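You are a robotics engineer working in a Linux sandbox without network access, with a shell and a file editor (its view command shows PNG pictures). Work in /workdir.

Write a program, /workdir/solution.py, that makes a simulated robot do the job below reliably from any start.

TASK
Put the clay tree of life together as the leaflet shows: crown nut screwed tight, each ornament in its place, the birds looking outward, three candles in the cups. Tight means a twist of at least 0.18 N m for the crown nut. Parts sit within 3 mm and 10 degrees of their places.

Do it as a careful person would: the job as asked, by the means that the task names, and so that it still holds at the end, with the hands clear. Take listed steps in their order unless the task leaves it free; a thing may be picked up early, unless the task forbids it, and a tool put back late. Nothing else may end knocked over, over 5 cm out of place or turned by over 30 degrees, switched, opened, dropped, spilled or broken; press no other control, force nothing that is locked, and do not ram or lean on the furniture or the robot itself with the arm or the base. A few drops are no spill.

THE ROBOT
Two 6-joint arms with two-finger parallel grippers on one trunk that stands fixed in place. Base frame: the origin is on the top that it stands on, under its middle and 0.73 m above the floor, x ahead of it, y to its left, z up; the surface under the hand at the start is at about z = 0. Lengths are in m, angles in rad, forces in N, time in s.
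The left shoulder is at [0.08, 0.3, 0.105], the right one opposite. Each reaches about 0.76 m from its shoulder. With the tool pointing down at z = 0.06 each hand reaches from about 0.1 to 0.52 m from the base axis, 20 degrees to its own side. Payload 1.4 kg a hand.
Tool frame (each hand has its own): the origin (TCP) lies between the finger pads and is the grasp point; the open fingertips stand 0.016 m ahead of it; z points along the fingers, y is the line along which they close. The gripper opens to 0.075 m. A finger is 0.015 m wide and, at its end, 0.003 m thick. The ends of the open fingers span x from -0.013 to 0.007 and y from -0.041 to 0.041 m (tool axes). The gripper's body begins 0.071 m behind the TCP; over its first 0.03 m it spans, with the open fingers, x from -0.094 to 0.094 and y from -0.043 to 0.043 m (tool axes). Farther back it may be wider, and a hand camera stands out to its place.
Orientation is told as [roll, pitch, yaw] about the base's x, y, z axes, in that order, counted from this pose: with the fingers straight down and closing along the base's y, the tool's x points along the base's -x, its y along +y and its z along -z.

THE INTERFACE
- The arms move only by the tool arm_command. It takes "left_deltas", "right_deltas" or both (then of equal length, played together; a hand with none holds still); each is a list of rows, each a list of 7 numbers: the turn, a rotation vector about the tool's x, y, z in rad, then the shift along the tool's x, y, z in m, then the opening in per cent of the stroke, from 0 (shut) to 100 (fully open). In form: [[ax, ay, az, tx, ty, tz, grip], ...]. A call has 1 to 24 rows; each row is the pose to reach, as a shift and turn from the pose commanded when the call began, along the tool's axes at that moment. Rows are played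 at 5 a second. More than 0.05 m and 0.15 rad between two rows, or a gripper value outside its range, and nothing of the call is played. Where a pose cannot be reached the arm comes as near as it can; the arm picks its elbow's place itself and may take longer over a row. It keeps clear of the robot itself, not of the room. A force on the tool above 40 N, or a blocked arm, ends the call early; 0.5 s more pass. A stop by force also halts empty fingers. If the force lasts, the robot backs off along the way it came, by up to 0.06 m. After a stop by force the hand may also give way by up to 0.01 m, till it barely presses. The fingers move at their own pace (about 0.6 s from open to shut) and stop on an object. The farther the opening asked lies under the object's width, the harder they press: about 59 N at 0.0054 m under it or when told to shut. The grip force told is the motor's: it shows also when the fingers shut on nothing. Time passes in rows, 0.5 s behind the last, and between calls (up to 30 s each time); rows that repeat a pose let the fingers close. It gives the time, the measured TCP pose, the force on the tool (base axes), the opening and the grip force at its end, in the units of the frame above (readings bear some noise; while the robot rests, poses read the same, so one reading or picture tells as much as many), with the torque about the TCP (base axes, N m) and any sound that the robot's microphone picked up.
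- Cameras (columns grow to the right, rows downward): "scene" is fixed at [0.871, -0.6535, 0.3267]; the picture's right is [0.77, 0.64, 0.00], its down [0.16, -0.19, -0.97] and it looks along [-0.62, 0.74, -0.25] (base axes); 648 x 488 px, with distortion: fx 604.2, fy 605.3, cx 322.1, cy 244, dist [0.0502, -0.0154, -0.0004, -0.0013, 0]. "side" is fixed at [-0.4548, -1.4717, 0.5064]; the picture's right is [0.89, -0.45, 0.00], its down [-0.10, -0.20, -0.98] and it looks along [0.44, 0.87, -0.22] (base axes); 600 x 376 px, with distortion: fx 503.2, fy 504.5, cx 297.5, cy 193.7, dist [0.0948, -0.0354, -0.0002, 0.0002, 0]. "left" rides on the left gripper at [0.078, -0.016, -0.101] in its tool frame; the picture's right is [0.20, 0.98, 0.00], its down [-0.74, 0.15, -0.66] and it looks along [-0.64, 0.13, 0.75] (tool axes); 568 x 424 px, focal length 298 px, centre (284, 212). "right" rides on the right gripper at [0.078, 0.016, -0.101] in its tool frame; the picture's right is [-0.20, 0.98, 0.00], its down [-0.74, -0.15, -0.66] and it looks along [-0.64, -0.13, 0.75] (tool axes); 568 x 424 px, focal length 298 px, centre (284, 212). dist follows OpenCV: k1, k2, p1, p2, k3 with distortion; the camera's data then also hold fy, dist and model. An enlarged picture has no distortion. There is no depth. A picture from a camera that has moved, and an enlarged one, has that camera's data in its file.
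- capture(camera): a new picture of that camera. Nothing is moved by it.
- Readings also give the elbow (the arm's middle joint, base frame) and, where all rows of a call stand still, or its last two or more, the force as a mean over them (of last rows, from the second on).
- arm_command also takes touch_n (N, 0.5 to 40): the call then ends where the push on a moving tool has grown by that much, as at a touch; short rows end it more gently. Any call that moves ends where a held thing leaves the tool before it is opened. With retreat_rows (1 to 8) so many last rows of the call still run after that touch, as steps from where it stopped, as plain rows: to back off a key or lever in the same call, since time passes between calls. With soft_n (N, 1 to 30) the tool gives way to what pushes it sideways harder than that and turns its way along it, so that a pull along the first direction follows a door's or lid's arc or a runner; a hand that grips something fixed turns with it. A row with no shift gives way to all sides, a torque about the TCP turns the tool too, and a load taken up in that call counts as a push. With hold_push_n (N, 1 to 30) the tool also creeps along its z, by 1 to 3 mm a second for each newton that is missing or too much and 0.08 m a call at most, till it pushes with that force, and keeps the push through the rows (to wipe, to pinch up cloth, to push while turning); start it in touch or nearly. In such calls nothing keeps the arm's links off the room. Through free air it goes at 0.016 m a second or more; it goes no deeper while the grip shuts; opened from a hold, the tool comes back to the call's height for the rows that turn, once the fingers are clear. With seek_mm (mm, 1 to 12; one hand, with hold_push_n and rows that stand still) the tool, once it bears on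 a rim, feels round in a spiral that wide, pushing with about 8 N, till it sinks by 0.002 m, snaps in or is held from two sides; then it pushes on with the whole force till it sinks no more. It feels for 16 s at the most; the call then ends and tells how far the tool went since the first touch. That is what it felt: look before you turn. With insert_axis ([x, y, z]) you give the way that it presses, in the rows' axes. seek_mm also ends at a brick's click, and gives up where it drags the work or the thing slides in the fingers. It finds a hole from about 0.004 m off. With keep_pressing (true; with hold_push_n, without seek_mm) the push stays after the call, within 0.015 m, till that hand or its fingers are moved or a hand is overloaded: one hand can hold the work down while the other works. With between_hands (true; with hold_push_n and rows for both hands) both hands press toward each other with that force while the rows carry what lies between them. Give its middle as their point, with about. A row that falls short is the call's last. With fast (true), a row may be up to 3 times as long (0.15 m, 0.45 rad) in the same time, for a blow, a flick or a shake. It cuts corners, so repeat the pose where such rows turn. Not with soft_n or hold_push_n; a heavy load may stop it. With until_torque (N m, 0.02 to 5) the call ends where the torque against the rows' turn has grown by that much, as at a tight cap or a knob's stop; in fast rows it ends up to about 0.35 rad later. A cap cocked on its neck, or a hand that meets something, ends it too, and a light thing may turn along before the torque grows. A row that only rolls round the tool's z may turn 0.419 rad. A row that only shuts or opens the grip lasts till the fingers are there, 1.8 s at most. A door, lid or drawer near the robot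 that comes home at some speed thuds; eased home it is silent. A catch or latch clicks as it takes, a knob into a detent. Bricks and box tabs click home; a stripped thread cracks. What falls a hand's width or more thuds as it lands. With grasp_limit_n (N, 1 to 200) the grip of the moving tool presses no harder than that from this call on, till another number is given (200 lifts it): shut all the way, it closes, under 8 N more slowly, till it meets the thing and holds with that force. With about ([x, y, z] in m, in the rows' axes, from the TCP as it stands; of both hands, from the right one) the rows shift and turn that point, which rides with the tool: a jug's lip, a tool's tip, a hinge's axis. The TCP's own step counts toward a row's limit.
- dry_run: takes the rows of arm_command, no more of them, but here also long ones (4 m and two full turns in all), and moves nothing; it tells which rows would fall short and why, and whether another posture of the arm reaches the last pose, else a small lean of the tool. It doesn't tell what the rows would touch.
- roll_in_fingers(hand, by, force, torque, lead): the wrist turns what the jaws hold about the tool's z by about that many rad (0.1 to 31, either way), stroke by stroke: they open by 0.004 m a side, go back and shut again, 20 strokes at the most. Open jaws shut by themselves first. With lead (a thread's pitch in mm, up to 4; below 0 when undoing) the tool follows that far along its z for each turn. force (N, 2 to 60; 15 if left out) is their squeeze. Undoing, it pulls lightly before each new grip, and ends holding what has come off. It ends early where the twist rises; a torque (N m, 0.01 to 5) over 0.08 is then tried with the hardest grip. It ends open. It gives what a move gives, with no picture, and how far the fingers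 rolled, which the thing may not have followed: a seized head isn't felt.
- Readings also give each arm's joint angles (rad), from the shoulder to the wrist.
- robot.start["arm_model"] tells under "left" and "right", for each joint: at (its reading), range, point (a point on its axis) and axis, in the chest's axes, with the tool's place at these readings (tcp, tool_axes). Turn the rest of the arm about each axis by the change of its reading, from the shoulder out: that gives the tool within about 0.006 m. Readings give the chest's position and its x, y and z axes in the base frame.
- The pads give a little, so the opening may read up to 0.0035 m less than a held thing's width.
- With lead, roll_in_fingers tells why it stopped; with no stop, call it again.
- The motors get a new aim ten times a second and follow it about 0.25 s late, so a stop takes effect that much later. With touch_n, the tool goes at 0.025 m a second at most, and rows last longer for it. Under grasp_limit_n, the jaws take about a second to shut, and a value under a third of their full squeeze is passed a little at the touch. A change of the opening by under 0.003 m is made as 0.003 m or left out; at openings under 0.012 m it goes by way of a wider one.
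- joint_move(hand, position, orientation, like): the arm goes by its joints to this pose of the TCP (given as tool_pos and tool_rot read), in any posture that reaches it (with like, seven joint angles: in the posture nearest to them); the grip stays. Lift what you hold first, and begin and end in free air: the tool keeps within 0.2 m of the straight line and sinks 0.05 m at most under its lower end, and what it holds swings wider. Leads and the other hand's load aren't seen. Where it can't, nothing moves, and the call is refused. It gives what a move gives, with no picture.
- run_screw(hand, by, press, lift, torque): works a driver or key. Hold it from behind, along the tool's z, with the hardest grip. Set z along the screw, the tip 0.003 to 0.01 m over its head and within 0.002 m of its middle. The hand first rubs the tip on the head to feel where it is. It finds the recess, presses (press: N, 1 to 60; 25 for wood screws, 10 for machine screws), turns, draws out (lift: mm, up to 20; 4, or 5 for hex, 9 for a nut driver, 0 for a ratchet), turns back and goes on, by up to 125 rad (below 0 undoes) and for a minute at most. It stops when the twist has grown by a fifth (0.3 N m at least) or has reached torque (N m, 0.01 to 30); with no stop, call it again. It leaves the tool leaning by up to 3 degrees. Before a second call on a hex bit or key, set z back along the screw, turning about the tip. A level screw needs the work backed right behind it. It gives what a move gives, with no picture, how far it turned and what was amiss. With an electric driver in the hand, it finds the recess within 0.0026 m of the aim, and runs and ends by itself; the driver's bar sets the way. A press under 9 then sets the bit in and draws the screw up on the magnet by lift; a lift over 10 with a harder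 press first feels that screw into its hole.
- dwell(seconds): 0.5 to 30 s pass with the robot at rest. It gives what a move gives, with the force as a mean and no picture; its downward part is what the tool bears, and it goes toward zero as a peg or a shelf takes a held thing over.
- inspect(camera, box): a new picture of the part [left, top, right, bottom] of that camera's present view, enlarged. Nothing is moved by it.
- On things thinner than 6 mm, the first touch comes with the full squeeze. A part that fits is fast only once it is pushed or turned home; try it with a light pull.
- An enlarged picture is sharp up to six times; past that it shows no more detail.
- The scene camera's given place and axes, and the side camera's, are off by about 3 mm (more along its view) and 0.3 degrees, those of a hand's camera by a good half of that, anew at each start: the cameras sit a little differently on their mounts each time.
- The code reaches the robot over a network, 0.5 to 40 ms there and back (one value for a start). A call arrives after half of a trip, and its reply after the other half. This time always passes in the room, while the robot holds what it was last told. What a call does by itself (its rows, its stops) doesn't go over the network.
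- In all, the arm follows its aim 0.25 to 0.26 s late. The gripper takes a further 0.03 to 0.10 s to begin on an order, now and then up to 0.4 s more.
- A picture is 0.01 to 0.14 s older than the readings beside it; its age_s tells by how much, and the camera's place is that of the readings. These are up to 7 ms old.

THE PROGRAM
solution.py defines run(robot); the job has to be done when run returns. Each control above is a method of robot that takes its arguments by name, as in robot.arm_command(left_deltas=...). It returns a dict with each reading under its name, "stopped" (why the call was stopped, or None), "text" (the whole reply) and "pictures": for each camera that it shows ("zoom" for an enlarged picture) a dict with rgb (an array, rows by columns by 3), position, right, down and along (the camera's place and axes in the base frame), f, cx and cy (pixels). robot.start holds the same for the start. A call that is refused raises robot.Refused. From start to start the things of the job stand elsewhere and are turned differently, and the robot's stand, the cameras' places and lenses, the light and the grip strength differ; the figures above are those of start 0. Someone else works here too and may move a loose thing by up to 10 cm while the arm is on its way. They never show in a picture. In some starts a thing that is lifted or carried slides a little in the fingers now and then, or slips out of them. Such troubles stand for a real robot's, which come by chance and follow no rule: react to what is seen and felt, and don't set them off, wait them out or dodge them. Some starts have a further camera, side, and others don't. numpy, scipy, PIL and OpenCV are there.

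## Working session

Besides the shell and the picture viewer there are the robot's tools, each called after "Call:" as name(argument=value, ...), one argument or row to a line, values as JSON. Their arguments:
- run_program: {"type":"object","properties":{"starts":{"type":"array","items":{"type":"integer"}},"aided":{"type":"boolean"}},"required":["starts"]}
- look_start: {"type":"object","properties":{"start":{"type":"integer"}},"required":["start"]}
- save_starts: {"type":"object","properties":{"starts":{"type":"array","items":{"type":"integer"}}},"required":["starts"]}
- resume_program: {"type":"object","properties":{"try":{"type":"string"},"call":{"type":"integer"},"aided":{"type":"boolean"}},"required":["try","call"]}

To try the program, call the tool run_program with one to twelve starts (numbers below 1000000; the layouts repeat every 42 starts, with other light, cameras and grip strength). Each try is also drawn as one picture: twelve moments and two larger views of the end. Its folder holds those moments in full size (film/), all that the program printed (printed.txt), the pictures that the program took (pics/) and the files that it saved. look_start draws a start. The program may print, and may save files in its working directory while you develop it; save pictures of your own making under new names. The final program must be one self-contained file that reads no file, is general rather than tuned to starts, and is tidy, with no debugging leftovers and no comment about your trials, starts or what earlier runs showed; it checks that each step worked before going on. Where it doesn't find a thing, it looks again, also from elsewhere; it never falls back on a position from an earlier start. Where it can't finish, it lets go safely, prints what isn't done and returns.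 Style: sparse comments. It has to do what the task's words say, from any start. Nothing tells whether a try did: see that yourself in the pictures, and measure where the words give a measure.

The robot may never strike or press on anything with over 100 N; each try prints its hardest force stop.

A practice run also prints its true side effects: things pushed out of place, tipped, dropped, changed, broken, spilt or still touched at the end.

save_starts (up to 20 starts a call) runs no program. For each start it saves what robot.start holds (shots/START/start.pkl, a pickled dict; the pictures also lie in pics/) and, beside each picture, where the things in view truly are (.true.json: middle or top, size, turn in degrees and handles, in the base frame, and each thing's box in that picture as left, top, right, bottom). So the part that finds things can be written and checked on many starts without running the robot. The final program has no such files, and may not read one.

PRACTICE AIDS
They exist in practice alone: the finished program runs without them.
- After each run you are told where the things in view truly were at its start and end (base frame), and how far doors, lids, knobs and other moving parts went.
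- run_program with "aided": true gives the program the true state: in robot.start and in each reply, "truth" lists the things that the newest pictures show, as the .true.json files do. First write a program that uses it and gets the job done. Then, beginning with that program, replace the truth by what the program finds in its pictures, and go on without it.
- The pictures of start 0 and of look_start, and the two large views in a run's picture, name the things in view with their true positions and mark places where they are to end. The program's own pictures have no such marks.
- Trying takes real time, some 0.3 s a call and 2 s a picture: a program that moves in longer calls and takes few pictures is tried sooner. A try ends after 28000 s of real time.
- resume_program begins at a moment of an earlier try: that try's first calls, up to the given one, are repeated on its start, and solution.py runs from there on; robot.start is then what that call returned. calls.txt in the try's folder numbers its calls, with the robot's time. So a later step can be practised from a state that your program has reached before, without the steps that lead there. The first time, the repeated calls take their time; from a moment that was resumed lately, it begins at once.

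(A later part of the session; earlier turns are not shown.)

```bash
cd /workdir && cat src/a_geom.py src/b_shapes.py src/d_world.py
```

```text
import copy
import itertools
from collections import Counter, namedtuple
from contextlib import contextmanager, suppress

import cv2
import numpy as np
from numpy.linalg import inv
from scipy.linalg import block_diag
from scipy.ndimage import distance_transform_edt
from scipy.optimize import least_squares
from scipy.sparse.csgraph import dijkstra
from scipy.spatial import ConvexHull
from scipy.spatial.distance import cdist
from scipy.spatial.transform import Rotation

MM = 1e-3
DEG = np.pi / 180
EX, EY, EZ = np.eye(3)
CORNERS = np.array(list(itertools.product((-1, 1), repeat=3)))
DOWN = np.diag([-1.0, 1.0, -1.0])
HANDS = ("left", "right")


# ---------------------------------------------------------------- geometry

def unit(v):
    v = np.asarray(v, float)
    return v / np.maximum(np.linalg.norm(v, axis=-1, keepdims=True), 1e-12)


def norm(v):
    return float(np.linalg.norm(v))


def wrap(a):
    return (a + np.pi) % (2 * np.pi) - np.pi


def turn(v):
    return cv2.Rodrigues(np.asarray(v, float))[0]


def turn_of(R):
    return Rotation.from_matrix(R).as_rotvec()


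def spin(axis, a):
    """Rotation matrices about a coordinate axis; a may be an array."""
    a = np.asarray(a, float)
    R = np.zeros(a.shape + (3, 3))
    i, j = (axis + 1) % 3, (axis + 2) % 3
    R[..., axis, axis] = 1
    R[..., i, i] = R[..., j, j] = np.cos(a)
    R[..., j, i] = np.sin(a)
    R[..., i, j] = -np.sin(a)
    return R


def pose(R=None, p=None):
    R = np.eye(3) if R is None else np.asarray(R)
    T = np.zeros(R.shape[:-2] + (4, 4))
    T[..., :3, :3] = R
    T[..., 3, 3] = 1
    if p is not None:
        T[..., :3, 3] = p
    return T


def apply(T, X):
    return np.asarray(X) @ np.swapaxes(T[..., :3, :3], -1, -2) + (T[..., None, :3, 3] if T.ndim > 2 else T[:3, 3])


def shifted(T, d):
    T = T.copy()
    T[..., :3, 3] += d
    return T


def nudged(T, x, about=None):
    """T turned by x[:3] about a point (its own origin if none), then shifted by x[3:]."""
    c = T[:3, 3] if about is None else about
    R = turn(x[:3])
    return pose(R, c - R @ c + x[3:]) @ T


def gap(A, B):
    """The nudge that takes A to B."""
    return np.r_[turn_of(B[:3, :3] @ A[:3, :3].T), B[:3, 3] - A[:3, 3]]


def swing(a, b):
    """The least rotation that takes direction a to direction b."""
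    axis = np.cross(a, b)
    if norm(axis) < 1e-9:
        axis = np.cross(a, EX if abs(a[0]) < 0.9 else EY)
    return turn(unit(axis) * np.arccos(np.clip(unit(a) @ unit(b), -1, 1)))


def angle(a, b):
    return float(np.arccos(np.clip(unit(a) @ unit(b), -1, 1)))


def heading(T):
    return np.arctan2(T[..., 1, 0], T[..., 0, 0])


def swivelled(T, a, about=None):
    """T turned about an upright axis."""
    return nudged(T, np.r_[0, 0, a, 0, 0, 0], about)


def levelled(T, middle):
    """The upright pose on the table that has T's heading and its middle over the same spot."""
    return pose(spin(2, heading(T)), apply(T, middle) * [1, 1, 0])


# ---------------------------------------------------------------- arm kinematics
# Joints are counted alike for both arms: yaw, shoulder, elbow, wrist pitch, wrist side tilt, roll.

SIDE = {"left": 1.0, "right": -1.0}
BASE = {"left": np.array([0.06, 0.3, 0.0]), "right": np.array([0.06, -0.3, 0.0])}
SHOULDER = np.array([0.02, 0.0, 0.105])
UPPER_ARM, FOREARM, WRIST_DROP = 0.264, np.array([0.245, 0.0, 0.06]), 0.074
WRIST_TO_TCP = np.array([0.044, 0.0, 0.1663])
JOINT_LOW = np.array([-2.58, -1.536, 0.035, -1.536, -1.536, -2.059])
JOINT_HIGH = np.array([2.58, 2.059, 3.054, 1.536, 1.536, 2.059])


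def joints_from_reading(hand, read):
    s = SIDE[hand]
    return np.array([-s * read[0], read[1], read[3], read[4], s * (read[5] - np.pi / 2), s * read[6]])


def joints_to_reading(hand, q):
    s = SIDE[hand]
    return [float(v) for v in (-s * q[0], q[1], 0.0, q[2], q[3], s * q[4] + np.pi / 2, s * q[5])]


def chain(hand, q):
    """Tool pose, a point on each joint's axis, and the axes; q may hold many postures."""
    q = np.asarray(q, float)
    yaw = spin(2, q[..., 0])
    shoulder = BASE[hand] + yaw @ SHOULDER
    elbow = shoulder + yaw @ spin(1, q[..., 1]) @ (UPPER_ARM * EZ)
    knuckle = elbow + yaw @ spin(1, q[..., 1] + q[..., 2] - np.pi / 2) @ FOREARM
    pitch = yaw @ spin(1, q[..., 1] + q[..., 2] + q[..., 3] - np.pi)
    wrist = knuckle - WRIST_DROP * pitch[..., 2]
    side = pitch @ spin(0, q[..., 4])
    R = side @ spin(2, q[..., 5]) @ DOWN
    points = np.stack([BASE[hand] + 0 * wrist, shoulder, elbow, knuckle, wrist, wrist], -2)
    axes = np.stack([yaw[..., 2], yaw[..., 1], yaw[..., 1], yaw[..., 1], pitch[..., 0], side[..., 2]], -2)
    return pose(R, wrist + R @ WRIST_TO_TCP), points, axes


def forward(hand, q):
    return chain(hand, q)[0]


def jacobian(hand, q):
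    T, points, axes = chain(hand, q)
    return np.vstack([axes.T, np.cross(axes, T[:3, 3] - points).T])


def inverse(hand, T):
    """Joints for tool poses, and how far (rad) they stay inside the joints' ranges; below 0 is out of reach."""
    R = T[..., :3, :3]
    w = T[..., :3, 3] - R @ WRIST_TO_TCP - BASE[hand]
    yaw = np.arctan2(w[..., 1], w[..., 0])
    M = spin(2, -yaw) @ R @ DOWN
    side = np.arcsin(np.clip(-M[..., 1, 2], -1, 1))
    pitch = np.arctan2(M[..., 0, 2], M[..., 2, 2])
    roll = np.arctan2(M[..., 1, 0], M[..., 1, 1])
    r = np.hypot(w[..., 0], w[..., 1]) + WRIST_DROP * np.sin(pitch) - SHOULDER[0]
    z = w[..., 2] + WRIST_DROP * np.cos(pitch) - SHOULDER[2]
    fore = norm(FOREARM)
    c = (r * r + z * z - UPPER_ARM ** 2 - fore ** 2) / (2 * UPPER_ARM * fore)
    bend = np.arccos(np.clip(c, -1, 1))
    shoulder = np.arctan2(r, z) - np.arctan2(fore * np.sin(bend), UPPER_ARM + fore * np.cos(bend))
    elbow = bend + np.arctan2(FOREARM[2], FOREARM[0])
    q = np.stack([yaw, shoulder, elbow, wrap(pitch + np.pi - shoulder - elbow), side, roll], -1)
    room = np.minimum(q - JOINT_LOW, JOINT_HIGH - q).min(-1)
    room = np.minimum(room, np.where(c < 1, bend - 0.35, -c))
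    return q, np.minimum(room, 5 * (np.hypot(w[..., 0], w[..., 1]) - 0.07))


# ---------------------------------------------------------------- shapes
# A shape is a list of convex pieces of one colour each. Sizes are in mm; z runs up from a part's lowest point.

BLUE, PINK, GREEN, RED, ORANGE, YELLOW, TEAL, PURPLE, WOOD, GREY, DARK, METAL = range(12)


class Piece:
    def __init__(self, colour, points):
        hull = ConvexHull(np.asarray(points, float) * MM)
        self.colour = colour
        self.points = hull.points[hull.vertices]
        self.planes = np.unique(hull.equations.round(7), axis=0)


def lathe(colour, profile, x=0.0, y=0.0, sides=32):
    a = np.arange(sides) * 2 * np.pi / sides
    return Piece(colour, [(x + r * np.cos(t), y + r * np.sin(t), z) for r, z in profile for t in a])


def slab(colour, outline, y0, y1):
    return Piece(colour, [(x, y, z) for x, z in outline for y in (y0, y1)])


def block(colour, xs, ys, zs):
    return Piece(colour, list(itertools.product(xs, ys, zs)))


def rod(colour, a, b, r, end=None, sides=16):
    """A round bar between two points of the xz plane, of radius r, or from r to end."""
    a, b = np.array([a[0], 0, a[1]], float), np.array([b[0], 0, b[1]], float)
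    t = np.arange(sides)[:, None] * 2 * np.pi / sides
    ring = np.cos(t) * EY + np.sin(t) * np.cross(EY, unit(b - a))
    return Piece(colour, np.vstack([a + r * ring, b + (r if end is None else end) * ring]))


def bevelled(colour, outline, half, bevel):
    outline = np.array(outline, float)
    inner = outline - bevel * unit(outline - outline.mean(0))
    layers = ((outline, half - bevel), (0.7 * outline + 0.3 * inner, half - 0.3 * bevel), (inner, half))
    return Piece(colour, [(x, s * y, z) for ring, y in layers for x, z in ring for s in (-1, 1)])


def lobes(colour, count, profile, width):
    """Ribs round the z axis; the profile gives their crests."""
    top = max(r for r, _ in profile)
    t = np.radians([-80, -50, -25, 0, 25, 50, 80])
    lobe = [((top - width + width * np.cos(a)) * r / top, width * np.sin(a) * r / top, z) for r, z in profile for a in t]
    lobe = np.array(lobe + [(0, 0, profile[0][1]), (0, 0, profile[-1][1])])
    return [Piece(colour, lobe @ spin(2, 2 * np.pi * k / count).T) for k in range(count)]


def disc(x, z, r, sides=12):
    return [(x + r * np.cos(a), z + r * np.sin(a)) for a in np.arange(sides) * 2 * np.pi / sides]


def leaf(x, z, slope, length, width):
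    along, across = np.array([np.cos(slope), np.sin(slope)]), np.array([-np.sin(slope), np.cos(slope)])
    rim = ((-1, 0), (-0.25, 0.95), (0.15, 0.95), (1, 0), (0.15, -0.95), (-0.25, -0.95))
    return [(x, z) + along * length * s + across * width * t for s, t in rim]


def pin():
    return lathe(METAL, [(1.7, 0), (2.4, 0.9), (2.4, 15)], sides=16)


def socket(x, y, top):
    return lathe(GREEN, [(7.35, top - 19.5), (7.35, top)], x, y)


def foot():
    return [lathe(BLUE, [(73.1, 0), (74, 13), (72.7, 15.3), (40.1, 18.3)], sides=64),
            lathe(PINK, [(40.1, 18.3), (22.9, 25.4)], sides=48), lathe(PINK, [(22.9, 25.4), (16, 43.2)]),
            lathe(PINK, [(16, 43.2), (17.1, 51)]), block(DARK, (-4.5, 4.5), (-2.8, 2.8), (51, 139)),
            lathe(METAL, [(3, 139), (3, 149)], sides=16),
            *(socket(x, y, 36.9) for x in (-36, 36) for y in (-41, 41))]


def bough(path, leaves, extras):
    half = [rod(BLUE, a, b, 6.8) for a, b in zip(path, path[1:])] + extras
    half += [slab(GREEN, leaf(x, z, -26 * DEG, 10.8, 4.8), s * 5.5, s * 7.8) for x, z in leaves for s in (-1, 1)]
    hub = [lathe(BLUE, [(14.8, 0), (17.85, 5), (17.85, 21.1), (14.8, 26)]), block(METAL, (-5.4, 5.4), (-3.6, 3.6), (25, 26.05))]
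    return hub + half + [Piece(p.colour, p.points * [-1, 1, 1] / MM) for p in half]


def long_bough():
    crest = [slab(GREEN, leaf(48 + 23.8 * np.sin(a), 31 + 23.8 * np.cos(a), np.pi / 2 - a, 7.9, 4.7), -1.8, 1.8)
             for a in np.radians([-35, 0, 35])]
    extras = [bevelled(BLUE, disc(48, 31, 18.1), 3.2, 2.5), slab(RED, disc(48, 31, 4.3), -4.2, 4.2), socket(90, 0, 33.8),
              lathe(YELLOW, [(7.5, 32.5), (15, 36.8)], 135), lathe(YELLOW, [(15.05, 36.8), (15.05, 53.3), (14.1, 54)], 135), *crest]
    path = [(10, 14.8), (45.5, 7.6), (116, 7.6), (131, 15.3), (135, 22), (135, 32.5)]
    return bough(path, [(42.2, 8.7), (66.1, 8), (115, 8)], extras)


def short_bough():
    return bough([(10, 14), (36.5, 8.8), (49.6, 10.5), (52, 16), (52, 22)], [(34.2, 9.6)], [socket(52, 0, 41.5)])


def pomegranate():
    return [pin(), lathe(RED, [(4.8, 15.3), (12.25, 18.7), (14, 21.6), (14, 31.65), (11.9, 35.1), (4, 40)]),
            lathe(YELLOW, [(3.9, 40), (5.6, 44.05)], sides=12)]


def cactus():
    return [pin(), *lobes(GREEN, 12, [(8.4, 15.2), (12.5, 19.3), (12.5, 43.5), (10.55, 47.25), (4.1, 51)], 2.5),
            lathe(PINK, [(3.45, 51), (5.05, 54.2)], sides=10)]


def flower(colour):
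    return [pin(), lathe(colour, [(7, 15.3), (7, 21)]),
            *lobes(colour, 8, [(13.1, 21), (15.3, 22.5), (15.3, 30.9), (14.2, 32)], 4.35),
            lathe(GREY, [(5.9, 32), (5.1, 34.1), (2.5, 35.4)], sides=16)]


def bird(colour):
    body = [(-8, 19.8), (7.3, 19), (11.8, 21.5), (14.25, 26.5), (15, 29.5), (11.6, 35.6), (4.2, 37.1), (-9.8, 34.9), (-11.9, 31.8)]
    wing = [(-9.3, 31.1), (1.8, 33.1), (5.7, 30.7), (7.1, 28.6), (6.4, 25.9), (2.4, 23), (-0.9, 23.3)]
    return [pin(), lathe(colour, [(7, 15), (7, 20)]), bevelled(colour, body, 7, 3),
            bevelled(colour, [(-9.8, 26.4), (-7.2, 34.1), (-19.25, 45.9), (-24.55, 39)], 4.2, 1),
            lathe(colour, [(5.5, 34.7), (6.95, 36.6), (6.95, 43.15), (5.5, 45.4), (1.5, 47.4)], 10, sides=20),
            rod(ORANGE, (16, 41), (24.1, 41), 2.85, 0.3, sides=10), slab(GREY, wing, -7.2, 7.2)]


def candle():
    return [lathe(PURPLE, [(8.5, 0), (9, 0.5), (9, 61.8), (2.8, 68)])]


def bead():
    return [lathe(ORANGE, [(14, 0), (17.5, 8), (17.5, 28), (14, 36)])]


def nut():
    return [lathe(PINK, [(12, 0), (12, 12.5)]), lathe(YELLOW, [(11, 12.5), (15, 16.8)]),
            lathe(YELLOW, [(15.05, 16.8), (15.05, 33.3), (14.1, 34)])]


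def finger(side):
    """A little oversize, in the tool's frame, with the inner face at y = 0."""
    cuts = [(17.5, -7, 7.5, 3.7), (-16, -32, 9.5, 8), (-32, -47, 11, 13.5), (-50, -90, 13.5, 24), (-62, -96, 15, 30)]
    return [Piece(DARK, [(x, side * y, z) for z, x0, x1, thick in pair for x in (x0, x1) for y in (0, thick)])
            for pair in zip(cuts, cuts[1:])]


def palm():
    return [block(DARK, (-97, 5), (-52, 52), (-85, -61))]


def leaflet():
    return [slab(GREY, [(0, 0), (205, 0), (152, 260), (148, 260)], -211, 211)]


def rack(x, y):
    return [block(WOOD, (-x, x), (-y, y), (0, 20))]


def arm_mount():
    return [block(DARK, (-37, 37), (-100, 100), (0, 8)), lathe(DARK, [(45, 0), (45, 70), (55, 80), (55, 145)], sides=12)]


def pole():
    return [lathe(DARK, [(57, 0), (57, 105)], sides=12), lathe(DARK, [(32, 105), (32, 600)], sides=12)]


# ---------------------------------------------------------------- kinds of things

class Field:
    """Distances from a shape, kept on a grid."""

    def __init__(self, shape, cell):
        points = np.vstack([p.points for p in shape])
        self.cell, self.low = cell, points.min(0) - 12 * cell
        solid = np.zeros(np.ceil(np.ptp(points, axis=0) / cell).astype(int) + 25, bool)
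        for piece in shape:
            a = ((piece.points.min(0) - self.low) / cell).astype(int)
            b = ((piece.points.max(0) - self.low) / cell).astype(int) + 2
            X = np.moveaxis(np.mgrid[a[0]:b[0], a[1]:b[1], a[2]:b[2]], 0, -1) * cell + self.low
            depth = (X @ piece.planes[:, :3].T + piece.planes[:, 3]).max(-1)
            solid[a[0]:b[0], a[1]:b[1], a[2]:b[2]] |= depth < 0.35 * cell
        self.far = (distance_transform_edt(~solid) * cell).astype(np.float32)
        self.skin = np.argwhere(solid & (distance_transform_edt(solid) < 1.5)) * cell + self.low

    def __call__(self, X):
        at = (X - self.low) / self.cell
        inside = np.clip(at, 0, np.array(self.far.shape) - 1)
        i = (inside + 0.5).astype(int)
        return self.far[i[..., 0], i[..., 1], i[..., 2]] + 0.8 * self.cell * np.abs(at - inside).max(-1)


def finger_balls():
    balls = []
    for z, x0, x1, thick in ((14.7, -5.5, 6, 2.6), (11.5, -9, 6.3, 3), (8, -12, 6.5, 3.4), (4, -15, 6.8, 3.8), (-1, -19, 7, 4.4),
                             (-7, -23, 7.5, 5.2), (-14, -29, 8, 6.4), (-22, -35, 8.6, 9), (-31, -44, 9.5, 12), (-42, -70, 11, 18),
                             (-55, -94, 14, 26)):
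        for x in np.linspace(x0 + thick / 2, x1 - thick / 2, int((x1 - x0 - thick) / (thick + 2)) + 2):
            balls.append((x, thick / 2, z, thick / 2))
    return np.array(balls) * MM


FINGER_BALLS = finger_balls()
TOPPLE = 0.006
HAND = {1: finger(1), -1: finger(-1), 0: palm()}


def hand_balls(hand, opening):
    """Balls (x, y, z, radius) in the tool's frame that fill the fingers, the gripper and its camera."""
    s = SIDE[hand]
    body = [(x, y, -88, 19) for x in (-78, -55, -30, -4) for y in (-27, 0, 27)] + [(-44, 0, z, 34) for z in (-120, -150)]
    camera = [(x, -s * x / 5, -112, 9) for x in (5, 20, 35, 50)] + [(80, -s * 16, -108, 20)]
    one = FINGER_BALLS + [0, opening / 2, 0, 0]
    return np.vstack([np.array(camera + body) * MM, one, one * [1, -1, 1, 1]])


# A way to hold a part: the tool's pose in the part's frame, the width there, and how awkward it is.
Hold = namedtuple("Hold", "grasp width awkward")


def between_pads(X):
    """Middle and width of the points (tool's frame) that the pads would close on; no width unless it is a sure hold."""
    beyond = np.max([X[:, 2] - 0.016, X[:, 0] - 0.006, 0.6 * X[:, 2] - 0.8 * X[:, 0] - 0.014], 0)
    inner, outer = X[beyond < -0.002], X[beyond < 0.001]
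    if len(inner) < 20 or np.ptp(outer[:, 1]) > np.ptp(inner[:, 1]) + 0.0015:
        return 0.0, 0.0
    low, high = outer[:, 1].min(), outer[:, 1].max()
    apart = cdist(outer[outer[:, 1] < low + 0.0007, ::2], outer[outer[:, 1] > high - 0.0007, ::2]).min()
    return (low + high) / 2, (high - low) * (apart < 0.12 * (high - low))


def grips(centre, width, tilts, depths, frames=(np.eye(3),), ease=0.0):
    """Ways to hold a place (mm) on a part. A tilt above 0 lowers the camera; depth is how far the place lies from
    the TCP toward the fingertips."""
    found = []
    for frame, tilt, depth in itertools.product(frames, tilts, depths):
        R = frame @ DOWN @ spin(1, -tilt * DEG)
        place = (np.array(centre) - R @ [-2 + depth / 6, 0, depth]) * MM
        found.append(Hold(pose(R, place), width * MM, ease + abs(tilt - 15) / 90 + (depth - min(depths)) / 20))
    return found


class Kind:
    """A sort of thing. Copies are its turns about z that look alike; rests and leans are the tilts (degrees) at which
    it may lie, leans only by chance; shank is the length (mm) that goes into its host. Lays are the poses in which
    it may be set down, each with how unwelcome it is."""

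    def __init__(self, name, shape, colour=None, cell=1.0, copies=1, holds=(), rests=(0,), leans=(), shank=0.0, squeeze=25):
        self.name, self.shape, self.colour = name, shape, colour
        self.shank, self.squeeze = shank * MM, squeeze
        self.points = np.vstack([p.points for p in shape])
        self.centre = (self.points.min(0) + self.points.max(0)) / 2
        self.radius = float(np.linalg.norm(self.points - self.centre, axis=1).max())
        self.field = Field(shape, cell * MM)
        skin = self.field.skin
        self.area = 0.27 * len(skin) * (cell * MM) ** 2
        self.balls = skin[np.unique((skin / (3.5 * cell * MM + 0.002)).round(), axis=0, return_index=True)[1]]
        self.round = copies > 2
        self.copies = pose(spin(2, np.arange(copies) * 2 * np.pi / copies))
        self.rests = [self.resting(spin(0, tilt * DEG)) for tilt in rests]
        self.snap = 0.22 if leans else 0.4
        self.pinned = shank == 15
        self.lays = [(rest, 0.5 if tilt else 6.0 * self.pinned) for tilt, rest in zip(rests, self.rests) if tilt != 180] * 2
        self.lays += [(shifted(self.resting(spin(0, (tilt + off) * DEG)), TOPPLE * EZ), 2.5)
                      for tilt in rests for off in (-11, 11) if tilt % 180]
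        self.attitudes = [self.resting(spin(2, yaw * DEG) @ spin(0, tilt * DEG)) for tilt in (*rests, *leans)
                          for yaw in range(0, 360 if tilt % 180 else max(360 // copies, 45), 15)]
        self.holds = [h for h in holds if self.closes(h)]

    def closes(self, hold):
        balls = hand_balls("left", hold.width + 4 * MM)
        return (self.field(apply(hold.grasp, balls[:, :3])) - balls[:, 3]).min() > 0

    def spare_holds(self, T):
        """Further ways to shift it as it lies in this pose: from above, wherever two faces oppose each other."""
        skin, found = apply(T, self.field.skin), []
        for yaw, tilt in itertools.product(range(0, 360, 15), range(-45, 46, 15)):
            R = spin(2, yaw * DEG) @ DOWN @ spin(1, -tilt * DEG)
            tip = np.r_[apply(T, self.centre)[:2], skin[:, 2].min() + 0.003 + 0.006 * abs(R[2, 0])]
            sure = []
            for shift in np.arange(-0.024, 0.025, 0.003):
                tool = pose(R, tip + shift * unit(R[:, 0] * [1, 1, 0]) - 0.016 * R[:, 2])
                middle, width = between_pads(apply(inv(tool), skin))
                awkward = 0.3 + abs(tilt) / 90 + 20 * abs(shift) + 50 * max(width - 0.03, 0)
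                if 0.003 < width < 0.055:
                    sure.append(Hold(inv(T) @ tool @ pose(None, middle * EY), 0.002 * np.round(width / 0.002), awkward))
            found += sorted(filter(self.closes, sure), key=lambda hold: hold.awkward)[:1]
        return found

    def resting(self, R):
        """The pose in which it stands turned by R on the table, its middle over the origin."""
        middle = R @ self.centre
        return pose(R, [-middle[0], -middle[1], -(self.points @ R[2]).min()])

    def apart(self, A, B):
        """The angle between two attitudes, as far as they can be told apart."""
        if self.round:
            return angle(A[:3, 2], B[:3, 2])
        return norm(gap(self.like(A, B), B)[:3])

    def like(self, T, model):
        """Of the poses that look the same as T, the one that is turned most like the model."""
        M = T[:3, :3].T @ model[:3, :3]
        a, step = np.arctan2(M[1, 0] - M[0, 1], M[0, 0] + M[1, 1]), 2 * np.pi / len(self.copies)
        return T @ pose(spin(2, a if self.round else step * np.round(a / step)))

    def settled(self, T):
        """A measured pose made level and set on the table, where it nearly is so."""
        up, middle = T[2, :3], apply(T, self.centre)
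        for rest in self.rests:
            true = rest[2, :3]
            if self.round:
                true = spin(2, np.arctan2(up[1], up[0]) - np.arctan2(true[1], true[0])) @ true
            if angle(true, up) < self.snap:
                T = nudged(T, np.r_[turn_of(swing(T[:3, :3] @ true, EZ)), 0, 0, 0], middle)
        low = apply(T, self.points)[:, 2].min()
        return shifted(T, -low * EZ) if low < 0.004 else T


def make_kinds():
    steep, any_way = range(-60, 61, 10), [*range(-60, 61, 10), -135, -120, -105, -90, -75, 75, 90, 105, 120, 135]
    both = [spin(2, 0.0), spin(2, np.pi)]

    def across(slope):
        return [spin(1, -slope * DEG) @ spin(2, a) for a in (np.pi / 2, -np.pi / 2)]

    flat = [s * t for s in (-1, 1) for t in (50, 60, 70, 80, 90, 100)]
    perch = (grips((2, 0, 28.5), 14, range(-120, 121, 15), (3, 9), both)
             + grips((-16, 0, 37), 8.6, flat, (8, 11, 13), across(44), 0.2)
             + grips((2.5, 0, 26), 24.5, flat, (8, 11, 13), across(20), 0.6))
    ornament = dict(copies=24, shank=15)
    kinds = [
        Kind("foot", foot(), BLUE, 2, 2, holds=grips((0, 0, 112), 5.6, range(-90, 91, 10), (2,))
             + grips((0, 0, 112), 9, range(-90, 91, 10), (2,), [spin(2, np.pi / 2)]), squeeze=200),
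        Kind("long bough", long_bough(), BLUE, 1.5, 2, leans=(90,), squeeze=200,
             holds=grips((48, 0, 31), 7, steep, (4,)) + grips((-48, 0, 31), 7, steep, (4,), ease=0.4)),
        Kind("short bough", short_bough(), BLUE, 1, 2, leans=(90,), holds=grips((0, 0, 14), 33.2, steep, (5, 9)), squeeze=40),
        Kind("bead", bead(), ORANGE, copies=24, holds=grips((0, 0, 21), 34, any_way, (2, 8)), rests=(0, 90)),
        Kind("crown nut", nut(), YELLOW, copies=24, holds=grips((0, 0, 25), 30, any_way, (2, 8)), rests=(0, 90, 180), shank=10),
        Kind("candle", candle(), PURPLE, copies=24, rests=(0, 90), shank=16,
             holds=grips((0, 0, 46), 18, any_way, (3, 8, 11)) + grips((0, 0, 34), 18, steep, (3, 8, 11), ease=0.1)),
        Kind("pomegranate", pomegranate(), RED, holds=grips((0, 0, 26.6), 28, any_way, (3, 8)), rests=(0, 68), leans=(95, 146), **ornament),
        Kind("cactus", cactus(), GREEN, holds=grips((0, 0, 33), 24.5, any_way, (3, 8)), rests=(0, 91), leans=(128,), **ornament)]
    for name, colour in (("pink flower", PINK), ("orange flower", ORANGE)):
        kinds.append(Kind(name, flower(colour), colour, holds=grips((0, 0, 26.7), 29.5, any_way, (3, 8)),
                          rests=(0, 59, 93, 180), leans=(160,), **ornament))
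    for name, colour in (("teal bird", TEAL), ("yellow bird", YELLOW)):
        kinds.append(Kind(name, bird(colour), colour, holds=perch, rests=(90, -90), leans=(0, 65, -65, 115, -115), shank=15))
    kinds += [Kind("leaflet", leaflet(), cell=4), Kind("pin rack", rack(60, 115), cell=2), Kind("candle rack", rack(30, 85), cell=2),
              Kind("arm mount", arm_mount(), cell=3), Kind("pole", pole(), cell=4)]
    return {kind.name: kind for kind in kinds}


class Thing:
    """A thing on the table or on its host; one that was seen only once keeps that patch."""

    def __init__(self, kind, T=np.eye(4), glimpse=None):
        self.kind, self.pose, self.glimpse = kind, T, glimpse
        self.host = None

    @property
    def points(self):
        return apply(self.pose, self.kind.points)

    @property
    def centre(self):
        return apply(self.pose, self.kind.centre)

    @property
    def balls(self):
        return apply(self.pose, self.kind.balls)

    def carried_by(self, other):
        return self is other or (self.host is not None and self.host.carried_by(other))


def distances(things, X, radii):
    """How far each set of balls (X: sets, balls, 3) stays from the things; no more than 0.04 m is told."""
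    flat = X.reshape(-1, 3)
    radii = np.broadcast_to(radii, X.shape[:-1]).ravel()
    least = np.full(len(flat), 0.04)
    low, high = (flat - radii[:, None] - 0.04).T.copy(), (flat + radii[:, None] + 0.04).T.copy()
    for thing in things:
        a, b = thing.points.min(0), thing.points.max(0)
        i = np.flatnonzero((low[2] < b[2]) & (low[1] < b[1]) & (high[1] > a[1]) & (low[0] < b[0]) & (high[0] > a[0]))
        if len(i):
            least[i] = np.minimum(least[i], thing.kind.field(apply(inv(thing.pose), flat[i])) - radii[i])
    return least.reshape(X.shape[:-1]).min(-1)


LINK_RADII = np.array([40, 40, 48, 44, 36, 34, 34, 34, 42, 40, 38, 36]) * MM


def link_balls(points, axes):
    """Middles of the balls that fill upper arm, forearm and wrist, from the joints' points and axes."""
    def between(a, b, shares):
        return a[..., None, :] + np.array(shares)[:, None] * (b - a)[..., None, :]
    shoulder, elbow, knuckle, wrist = (points[..., j, :] for j in (1, 2, 3, 4))
    crook = elbow + 0.06 * np.cross(unit(knuckle - elbow), axes[..., 2, :])
    return np.concatenate([between(shoulder, elbow, (0.55, 0.77, 1)), between(crook, knuckle, np.linspace(0, 1, 6)),
                           between(knuckle, wrist, (0.5, 1)), (wrist + 0.044 * axes[..., 4, :])[..., None, :]], -2)
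```

```bash
cd /workdir && cat src/c_vision.py
```

```text
# ---------------------------------------------------------------- pictures

# Typical (red - green, green - blue) of each colour, as shares of the brightest channel.
TINTS = {BLUE: [(-0.1, -0.5), (-0.06, -0.28), (0.1, -0.25)], PINK: [(0.72, -0.28), (0.42, -0.2), (0.75, -0.13)],
         GREEN: [(-0.5, 0.52), (-0.28, 0.3), (-0.22, 0.52)], RED: [(0.73, 0.04), (0.48, 0.03), (0.73, 0.09)],
         ORANGE: [(0.62, 0.25), (0.5, 0.24)], YELLOW: [(0.05, 0.65), (0.02, 0.5), (0.2, 0.52), (0.35, 0.48), (0.48, 0.42)],
         TEAL: [(-0.58, -0.03), (-0.33, 0.0)], PURPLE: [(0.37, -0.54), (0.36, -0.38)],
         WOOD: [(0.32, 0.25), (0.22, 0.29), (0.1, 0.28), (0.25, 0.17)], GREY: [(0, 0), (0.1, 0.1), (-0.12, 0.08), (0.17, 0.03)]}


def tint_table():
    """For each hue and saturation, how far it belongs to each colour."""
    grid = np.stack(np.meshgrid(*[np.linspace(-1, 1, 129)] * 2, indexing="ij"), -1)
    far = np.stack([((grid[..., None, :] - np.array(TINTS[c])) ** 2).sum(-1).min(-1) for c in sorted(TINTS)], -1)
    like = np.exp(-(far - far.min(-1, keepdims=True)) / 0.008)
    return (like / like.sum(-1, keepdims=True)).astype(np.float32)


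def likeness_table():
    """How well one colour may pass for another in shade or glare; the last row is for no colour."""
    table = np.diag(np.arange(METAL + 2) < WOOD).astype(float)
    for a, b, share in ((ORANGE, YELLOW, 0.5), (ORANGE, RED, 0.5), (PINK, RED, 0.5), (GREEN, TEAL, 0.3), (BLUE, PURPLE, 0.3)):
        table[a, b] = table[b, a] = share
    return table


TINT_TABLE, ALIKE = tint_table(), likeness_table()


def tint(rgb, wood=(255, 1.0)):
    """Indices into the tint table. Bright orange pales to the colour of wood, but stays redder than wood as bright."""
    top = rgb.max(-1) + 3
    red, yellow = ((rgb[..., k] - rgb[..., k + 1]) / top for k in (0, 1))
    pale = (top > wood[0]) & (red > wood[1] + 0.055 - 0.001 * (top - wood[0])) & (red < 0.56) & (np.abs(yellow - 0.28) < 0.14)
    return tuple((64 * np.where(pale, orange, v) + 64.5).astype(int) for v, orange in zip((red, yellow), TINTS[ORANGE][0]))


def wood_tone(rgb):
    """The usual brightness of the wood in a picture, and its redness at that brightness."""
    wood = rgb[TINT_TABLE[tint(rgb)][..., WOOD] > 0.5]
    if len(wood) < 200:
        return 255, 1.0
    level = np.sort(wood[:, 0])[len(wood) // 2]
    wood = wood[np.abs(wood[:, 0] - level) < 8]
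    return max(level, 170), max(np.percentile(1 - wood[:, 1] / wood[:, 0], 80), 0.11)


def membership(rgb, colour, wood):
    """How far pixels (floats) are of this colour, from 0 to 1."""
    a, b = tint(rgb, wood)
    share = TINT_TABLE[a, b, np.minimum(colour, GREY)]
    return np.where(colour == DARK, np.clip((95 - rgb.max(-1)) / 30, 0, 1) * TINT_TABLE[a, b, WOOD:].sum(-1), share)


class View:
    """A picture with its camera. Slack is how far (m) things may show off their true places."""
    hands = []

    def __init__(self, picture):
        self.rgb = np.asarray(picture["rgb"], np.float32)
        self.wood = wood_tone(self.rgb[::6, ::6])
        axes = np.array([picture[k] for k in ("right", "down", "along")]).T
        self.pose, self.slack = pose(Rotation.from_matrix(axes).as_matrix(), picture["position"]), 5e-5
        self.f = float(picture["f"])
        self.centre = np.array([picture["cx"], picture["cy"]], float)
        self.size = np.array(self.rgb.shape[1::-1])

    def pixels(self, X):
        """Where points of the camera's frame show."""
        return self.centre + self.f * X[..., :2] / np.maximum(X[..., 2:], 1e-3)

    def project(self, X):
        return self.pixels(apply(inv(self.pose), X))

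    def rays(self, uv):
        return np.concatenate([(uv - self.centre) / self.f, np.ones(uv.shape[:-1] + (1,))], -1)

    def direction(self, uv):
        return unit(self.rays(uv) @ self.pose[:3, :3].T)

    def scale(self, X):
        """Pixels to the metre at a point."""
        return self.f / max(apply(inv(self.pose), X)[2], 0.06)

    def holds(self, uv, border=2):
        return ((uv > border) & (uv < self.size - border)).all(-1)

    def sample(self, uv):
        at = (uv - 0.5).astype(np.float32)
        return cv2.remap(self.rgb, at[..., 0], at[..., 1], cv2.INTER_LINEAR, borderMode=cv2.BORDER_REPLICATE)


class Outline:
    """One piece as a camera sees it."""

    def __init__(self, view, piece, T):
        X = apply(T, piece.points)
        self.colour = piece.colour
        self.whole = X[:, 2].min() > 0.01
        uv = view.pixels(X)
        self.low, self.high = uv.min(0), uv.max(0)
        self.shown = X[:, 2].max() > 0.01 and (self.high > 0).all() and (self.low < view.size).all()
        if self.shown:
            order = cv2.convexHull(uv.astype(np.float32), returnPoints=False)[:, 0]
            self.corners, self.polygon = X[order], uv[order]
            normals = piece.planes[:, :3] @ T[:3, :3].T
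            offset = piece.planes[:, 3] - normals @ T[:3, 3]
            nearness = -normals / np.where(offset == 0, 1e-9, offset)[:, None]
            self.front, self.back = nearness[offset > 0].T, nearness[offset <= 0].T
            self.shown = self.front.size > 0

    def samples(self, step):
        edges = np.roll(self.polygon, -1, 0) - self.polygon
        length = np.linalg.norm(edges, axis=1)
        ends = np.cumsum(length)
        at = np.arange(step / 2, ends[-1], step)
        k = np.searchsorted(ends, at)
        part = 1 - (ends[k] - at) / length[k]
        X = self.corners[k] + part[:, None] * (self.corners[(k + 1) % len(ends)] - self.corners[k])
        return X, edges[k, ::-1] * [1, -1] / length[k, None]


def outlines(view, shape, T):
    T = inv(view.pose) @ T
    return [o for o in (Outline(view, piece, T) for piece in shape) if o.shown]


def first_hit(view, shown, uv):
    """Which of the outlines each pixel shows, or -1."""
    rays = view.rays(uv)
    nearest, who = np.zeros(len(uv)), np.full(len(uv), -1)
    for k, o in enumerate(shown):
        i = np.flatnonzero(((uv >= o.low) & (uv <= o.high)).all(1))
        if len(i):
            w = (rays[i] @ o.front).min(1)
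            hit = (w > nearest[i]) & (w > (rays[i] @ o.back).max(1))
            nearest[i[hit]], who[i[hit]] = w[hit], k
    return who


def contour(view, shape, T, others, step):
    """Points of the shape's visible colour borders: place in the camera's frame, outward normal, both colours."""
    own = outlines(view, shape, T)
    parts = [(*o.samples(step), k) for k, o in enumerate(own) if o.whole]
    if not parts:
        return np.zeros((0, 3)), np.zeros((0, 2)), np.zeros(0, int), np.zeros(0, int)
    X, n = np.vstack([p[0] for p in parts]), np.vstack([p[1] for p in parts])
    owner = np.concatenate([np.full(len(p[0]), p[2]) for p in parts])
    keep = view.holds(view.pixels(X), 4)
    X, n, owner = X[keep], n[keep], owner[keep]
    uv = view.pixels(X)
    shown = own + others
    colours = np.array([o.colour for o in shown] + [-1])
    inner, outer, beyond = first_hit(view, shown, np.vstack([uv - 0.3 * n, uv + 0.7 * n, uv + 3 * n])).reshape(3, -1)
    keep = (inner == owner) & (colours[outer] != colours[owner]) & (colours[beyond] == colours[outer])
    return X[keep], n[keep], colours[owner[keep]], colours[outer[keep]]


def find_borders(view, uv, n, inside, outside, reach):
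    """How far along each normal the border truly lies, and how clear it is (0 to 1)."""
    stride = max(1.0, reach / 14)
    half = int(np.ceil(reach / stride)) + 4
    t = np.arange(-half, half + 1) * stride
    rgb = view.sample(uv[:, None] + t[:, None] * n[:, None])
    own = membership(rgb, inside[:, None], view.wood)
    known = (outside >= 0) & (outside < WOOD) & (inside >= GREY)
    own[known] = 1 - membership(rgb[known], outside[known, None], view.wood)
    sums = np.cumsum(own, 1)
    drop = (2 * sums[:, 3:-3] - sums[:, :-6] - sums[:, 6:]) / 3
    mids = t[3:-3] + stride / 2
    change = np.linalg.norm(rgb[:, 5:-1] + rgb[:, 4:-2] - rgb[:, 3:-3] - rgb[:, 2:-4], axis=2) / 2
    metal = inside == METAL
    drop[metal] = np.minimum(change[metal] / 60, 0.7) * (reach <= 6)
    k = np.argmax(drop * (1 - 0.4 * (mids / t[-1]) ** 2), 1)
    rows = np.arange(len(uv))
    at, clear = mids[k], drop[rows, k]
    if stride == 1:
        fine = np.arange(-3.5, 3.6, 0.5)
        rgb = view.sample(uv[:, None] + (at[:, None] + fine)[..., None] * n[:, None])
        slope = ((rgb[:, 2:] - rgb[:, :-2]) ** 2).sum(2) ** 0.5
        j = 1 + np.argmax((slope * np.exp(-(fine[1:-1] / 3) ** 2))[:, 1:-1], 1)
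        a, b, c = slope[rows, j - 1], slope[rows, j], slope[rows, j + 1]
        at = at + fine[j + 1] + 0.5 * np.clip((c - a) / np.maximum(4 * b - 2 * a - 2 * c, 1e-6), -1, 1)
    return at, np.clip(clear, 0, 1)


def information(turns, shifts, R=np.eye(3), lever=np.zeros(3)):
    """Weights of a belief with these spreads (rad, m) along the axes R; lever leads from its pivot to the thing's middle."""
    A = block_diag(R.T, R.T)
    A[3:, :3] = R.T @ np.cross(lever, np.eye(3)).T
    A /= np.r_[np.broadcast_to(turns, 3), np.broadcast_to(shifts, 3)][:, None]
    return A.T @ A


class Fit:
    """A shape's pose, refined until its borders lie on those of the pictures.
    Each view may also slip sideways by its slack, and show all borders a little too far out or in."""

    def __init__(self, views, kind, T, belief, others, reaches):
        self.pose, self.slips = T, np.zeros((len(views), 3))
        self.weights, self.score = belief, 0.0
        hidden = [view.hands + [o for s, P in others for o in outlines(view, s, P)] for view in views]
        prior = block_diag(belief, *(np.diag(1 / np.square([v.slack, v.slack, 1.5e-4])) for v in views))
        for reach in reaches:
            matches = [m for k, view in enumerate(views) for m in self.match(k, view, kind, hidden[k], reach)]
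            if not matches:
                return
            for _ in range(4):
                c = apply(self.pose, kind.centre)
                J, r, clear, noise, wide = (np.concatenate(v) for v in zip(*[self.errors(c, *m) for m in matches]))
                w = clear ** 2 * (clear > 0.25) / (1 + (r / wide) ** 2) ** 2 / noise ** 2
                off = np.r_[gap(T, self.pose)[:3], c - apply(T, kind.centre), self.slips.ravel()]
                spread = inv(J.T @ (J * w[:, None]) + prior)
                step = -spread @ (J.T @ (w * r) + prior @ off)
                self.pose, self.slips = nudged(self.pose, step[:6], c), self.slips + step[6:].reshape(-1, 3)
        self.weights = inv(spread[:6, :6])
        self.score = float(np.sum((clear > 0.3) * np.exp(-(r / wide) ** 2)) / (len(r) + 8))

    def match(self, k, view, kind, hidden, reach):
        scale = view.scale(apply(self.pose, kind.centre))
        X, n, inside, outside = contour(view, kind.shape, self.pose, hidden, np.clip(scale * kind.radius / 30, 2, 6))
        if len(X) < 8:
            return []
        reach = max(reach * MM * scale, 2.5)
        uv = view.pixels(X) + scale * self.slips[k, :2]
        at, clear = find_borders(view, uv, n, inside, outside, reach)
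        slip = np.zeros((len(X), self.slips.size))
        slip[:, 3 * k:3 * k + 3] = scale * np.c_[n, np.ones(len(X))]
        return [(view, apply(inv(self.pose) @ view.pose, X), n, slip, (uv * n).sum(1) + at, clear, reach)]

    def errors(self, c, view, local, n, slip, goal, clear, reach):
        P = apply(self.pose, local)
        X = apply(inv(view.pose), P)
        g = np.c_[n, -(n * X[:, :2]).sum(1) / X[:, 2]] * (view.f / X[:, 2:]) @ view.pose[:3, :3].T
        r = (view.pixels(X) * n).sum(1) + slip @ self.slips.ravel() - goal
        one = np.ones(len(r))
        return np.c_[np.cross(P - c, g), g, slip], r, clear, one * max(1.5, reach / 3), one * max(1.5, reach / 2)


# ---------------------------------------------------------------- finding things

def painted(view, items, shrink, border=0):
    """The colour that each pixel of a shrunk picture from above should have, or -1; items are shapes with poses."""
    canvas = np.full(view.size[::-1] // shrink + 2 * border, -1, np.int16)
    to_camera = inv(view.pose)
    for piece, X in sorted(((p, apply(T, p.points)) for shape, T in items for p in shape), key=lambda p: p[1][:, 2].max()):
        X = apply(to_camera, X)
        if X[:, 2].min() > 0.01:
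            corners = cv2.convexHull(np.round((view.pixels(X) / shrink + border - 0.5) * 8).astype(np.int32))
            cv2.fillConvexPoly(canvas, corners, int(piece.colour), shift=3)
    return canvas


def grown(mask, radius):
    return cv2.distanceTransform((~mask).astype(np.uint8), cv2.DIST_L2, 3) <= radius


class Patch:
    """Coloured pixels that hang together in a shrunk picture."""

    def __init__(self, view, shrink, colours, covered, mask):
        self.view, self.shrink, self.colours, self.covered, self.mask = view, shrink, colours, covered, mask
        self.pixels = (np.argwhere(mask)[:, ::-1] + 0.5) * shrink
        self.middle = self.pixels.mean(0)
        self.point = meet([view], [self.middle], 0.018)
        self.area = len(self.pixels) * (shrink / view.scale(self.point)) ** 2

    def might_be(self, kind):
        share = ALIKE[kind.colour, self.colours[self.mask]].mean()
        return share > 0.25 and 0.18 < self.area / kind.area < 3.5

    def match(self, kind, T, slip=None):
        """How well a kind in this pose covers the patch, and where its middle then shows.
        It is shifted by the slip (m) if one is given, else onto the patch."""
        canvas, middle = painted(self.view, [(kind.shape, T)], self.shrink, 40), apply(T, kind.centre)
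        v, u = np.nonzero(canvas >= 0)
        own, u, v = canvas[v, u], u - 40, v - 40
        shift = np.zeros(2) if slip is None else slip * self.view.scale(middle) / self.shrink
        for again in range(3 * (slip is None), -1, -1):
            x, y = u + round(shift[0]), v + round(shift[1])
            i = np.flatnonzero((x >= 0) & (y >= 0) & (x < self.mask.shape[1]) & (y < self.mask.shape[0]))
            inside = self.mask[y[i], x[i]].sum()
            i = i[~self.covered[y[i], x[i]] & (own[i] < WOOD)]
            if again and len(i):
                shift = self.middle / self.shrink - 0.5 - [u[i].mean(), v[i].mean()]
        score = ALIKE[own[i], self.colours[y[i], x[i]]].sum() / max(len(i) + len(self.pixels) - inside, 0.6 * len(u), 1)
        return score, self.view.project(middle) + shift * self.shrink


def find_patches(view, known, screens, shrink, scale):
    """The patches that neither known things explain nor screens cover, the largest first.
    A motley patch may be two things, so each of its main colours counts as a patch too."""
    size = view.size // shrink
    rgb = view.rgb[shrink // 2::shrink, shrink // 2::shrink][:size[1], :size[0]]
    colours = np.where(rgb.max(-1) > 28, TINT_TABLE[tint(rgb, view.wood)].argmax(-1), GREY)
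    reach, expected = scale * MM / shrink, painted(view, known, shrink)
    covered = grown(painted(view, screens, shrink) >= 0, 2 * reach)
    for colour in range(WOOD):
        covered |= grown(ALIKE[expected, colour] >= 0.5, 7 * reach) & (colours == colour)
    spare = (colours < WOOD) & ~covered
    spare &= grown(~grown(~spare, max(reach, 1)), 2 * reach + 1)
    count, labels = cv2.connectedComponents(grown(spare, 1.5 * reach).astype(np.uint8))
    found = []
    for mask in (spare & (labels == k) for k in range(1, count)):
        shares = np.bincount(colours[mask], minlength=WOOD) / max(mask.sum(), 1)
        parts = [mask & (colours == c) for c in range(WOOD) if 0.2 < shares[c] < 0.75]
        found += [Patch(view, shrink, colours, covered | mask & ~part, part) for part in [mask] + parts if part.sum() > 12]
    return sorted((p for p in found if p.area > 1e-4), key=lambda p: -p.area)


def meet(views, pixels, height):
    """The point nearest to the pixels' rays; the height only settles what they leave open."""
    A, b = 0.01 * np.outer(EZ, EZ), 0.01 * height * EZ
    for view, uv in zip(views, pixels):
        across = np.eye(3) - np.outer(view.direction(uv), view.direction(uv))
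        A, b = A + across, b + across @ view.pose[:3, 3]
    return np.linalg.solve(A + 1e-9 * np.eye(3), b)


def hovers(points, others):
    low = np.r_[points[np.argmin(points[:, 2])] - 0.008 * EZ, 1]
    return low[2] > 0 and not any((piece.planes @ inv(T) @ low).max() < 0.008 for shape, T in others for piece in shape)


def recognise(patches, kinds, others):
    """The kind and pose that best explain patches of one thing in one or more views, after their score."""
    views, guesses, best = [p.view for p in patches], [], (0.0, None, None)
    for kind in kinds:
        for rest in kind.attitudes:
            height = apply(rest, kind.centre)[2]
            T = shifted(rest, meet(views, [p.middle for p in patches], height) - height * EZ)
            scores, pixels = zip(*[p.match(kind, T) for p in patches])
            T = shifted(T, meet(views, pixels, height) - apply(T, kind.centre))
            guesses.append((np.mean(scores) + 0.02 * (rest[2, 2] > 0.99), kind, T))
    tried = []
    for _, kind, T in sorted(guesses, key=lambda g: -g[0]):
        if len(tried) < 4 and not any(k is kind and kind.apart(T, other) < 0.5 for k, other in tried):
            tried.append((kind, T))
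            belief = information([0.1, 0.1, 0.3], [0.01, 0.01, 0.001 if len(views) == 1 else 0.01])
            fit = Fit(views, kind, T, belief, others, (12, 8, 5, 3, 2, 1) if kind.radius > 0.05 else (5, 3, 2, 1))
            score = 0.65 * np.mean([p.match(kind, fit.pose, s[:2])[0] for p, s in zip(patches, fit.slips)]) + 0.35 * fit.score
            score += 0.03 * (fit.pose[2, 2] > 0.95) - 0.27 * hovers(apply(fit.pose, kind.points), others)
            best = max(best, (score, kind, fit.pose), key=lambda b: b[0])
    return best


def find_disc(view):
    """Where on the table a picture shows the foot's blue ring round its pink middle, after how clearly it does."""
    spots = np.mgrid[0.04:0.64:0.008, -0.64:0.56:0.008, 0:1].reshape(3, -1).T
    shares = {colour: membership(view.rgb, np.array(colour), view.wood) for colour in (BLUE, PINK)}
    scores = 0.0
    for colour, r, z, weight in ((PINK, 30, 22, 0.3), (BLUE, 48, 18, 0.35), (BLUE, 66, 16, 0.35), (BLUE, 90, 16, -0.4)):
        uv = view.project(spots[:, None] + np.c_[disc(0, 0, r, 20), np.full(20, z)] * MM)
        at = np.clip(uv, 0, view.size - 1).astype(int)
        scores = scores + weight * (shares[colour][at[..., 1], at[..., 0]] * view.holds(uv)).mean(1)
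    return scores.max(), spots[np.argmax(scores)]


def find_board(views, masks, corners, places):
    """Where a pale board with these corners stands; places are tried first, masks tell where the hand shows."""
    share = np.linspace(0.08, 0.92, 7)[:, None, None]
    sides = np.roll(corners, -1, 0) - corners
    rim = (corners + share * sides).reshape(-1, 3)
    outward = np.tile(unit(np.roll(sides, 1, 0)), (len(share), 1))

    def scores(poses, offset):
        total, count = 0.0, 0.3
        X = apply(poses, np.vstack([rim - offset * outward, rim + offset * outward]))
        for view, mask in zip(views, masks):
            local = apply(inv(view.pose), X)
            uv = view.pixels(local)
            at = np.clip(uv, 0, view.size - 1).astype(int)
            seen = view.holds(uv) & (local[..., 2] > 0.1) & (local[..., 2] < 0.7) & ~mask[at[..., 1], at[..., 0]]
            inner, outer = np.split(view.rgb.min(-1)[at[..., 1], at[..., 0]], 2, axis=1)
            seen = np.logical_and(*np.split(seen, 2, axis=1))
            total, count = total + seen * np.clip(7 * (inner - outer) / (inner + outer + 1), -1, 1), count + seen
        return (total / count).mean(1)

    best = places[np.argmax(scores(places, 0.008))]
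    for step, offset in ((0.003, 0.005), (0.001, 0.003)):
        x = np.array(list(itertools.product(range(-4, 5), repeat=3))) * step
        poses = pose(spin(2, 4 * x[:, 2]) @ best[:3, :3], best[:3, 3] + x * [1, 1, 0])
        found = scores(poses, offset)
        best = poses[np.argmax(found)]
    return found.max(), best
```

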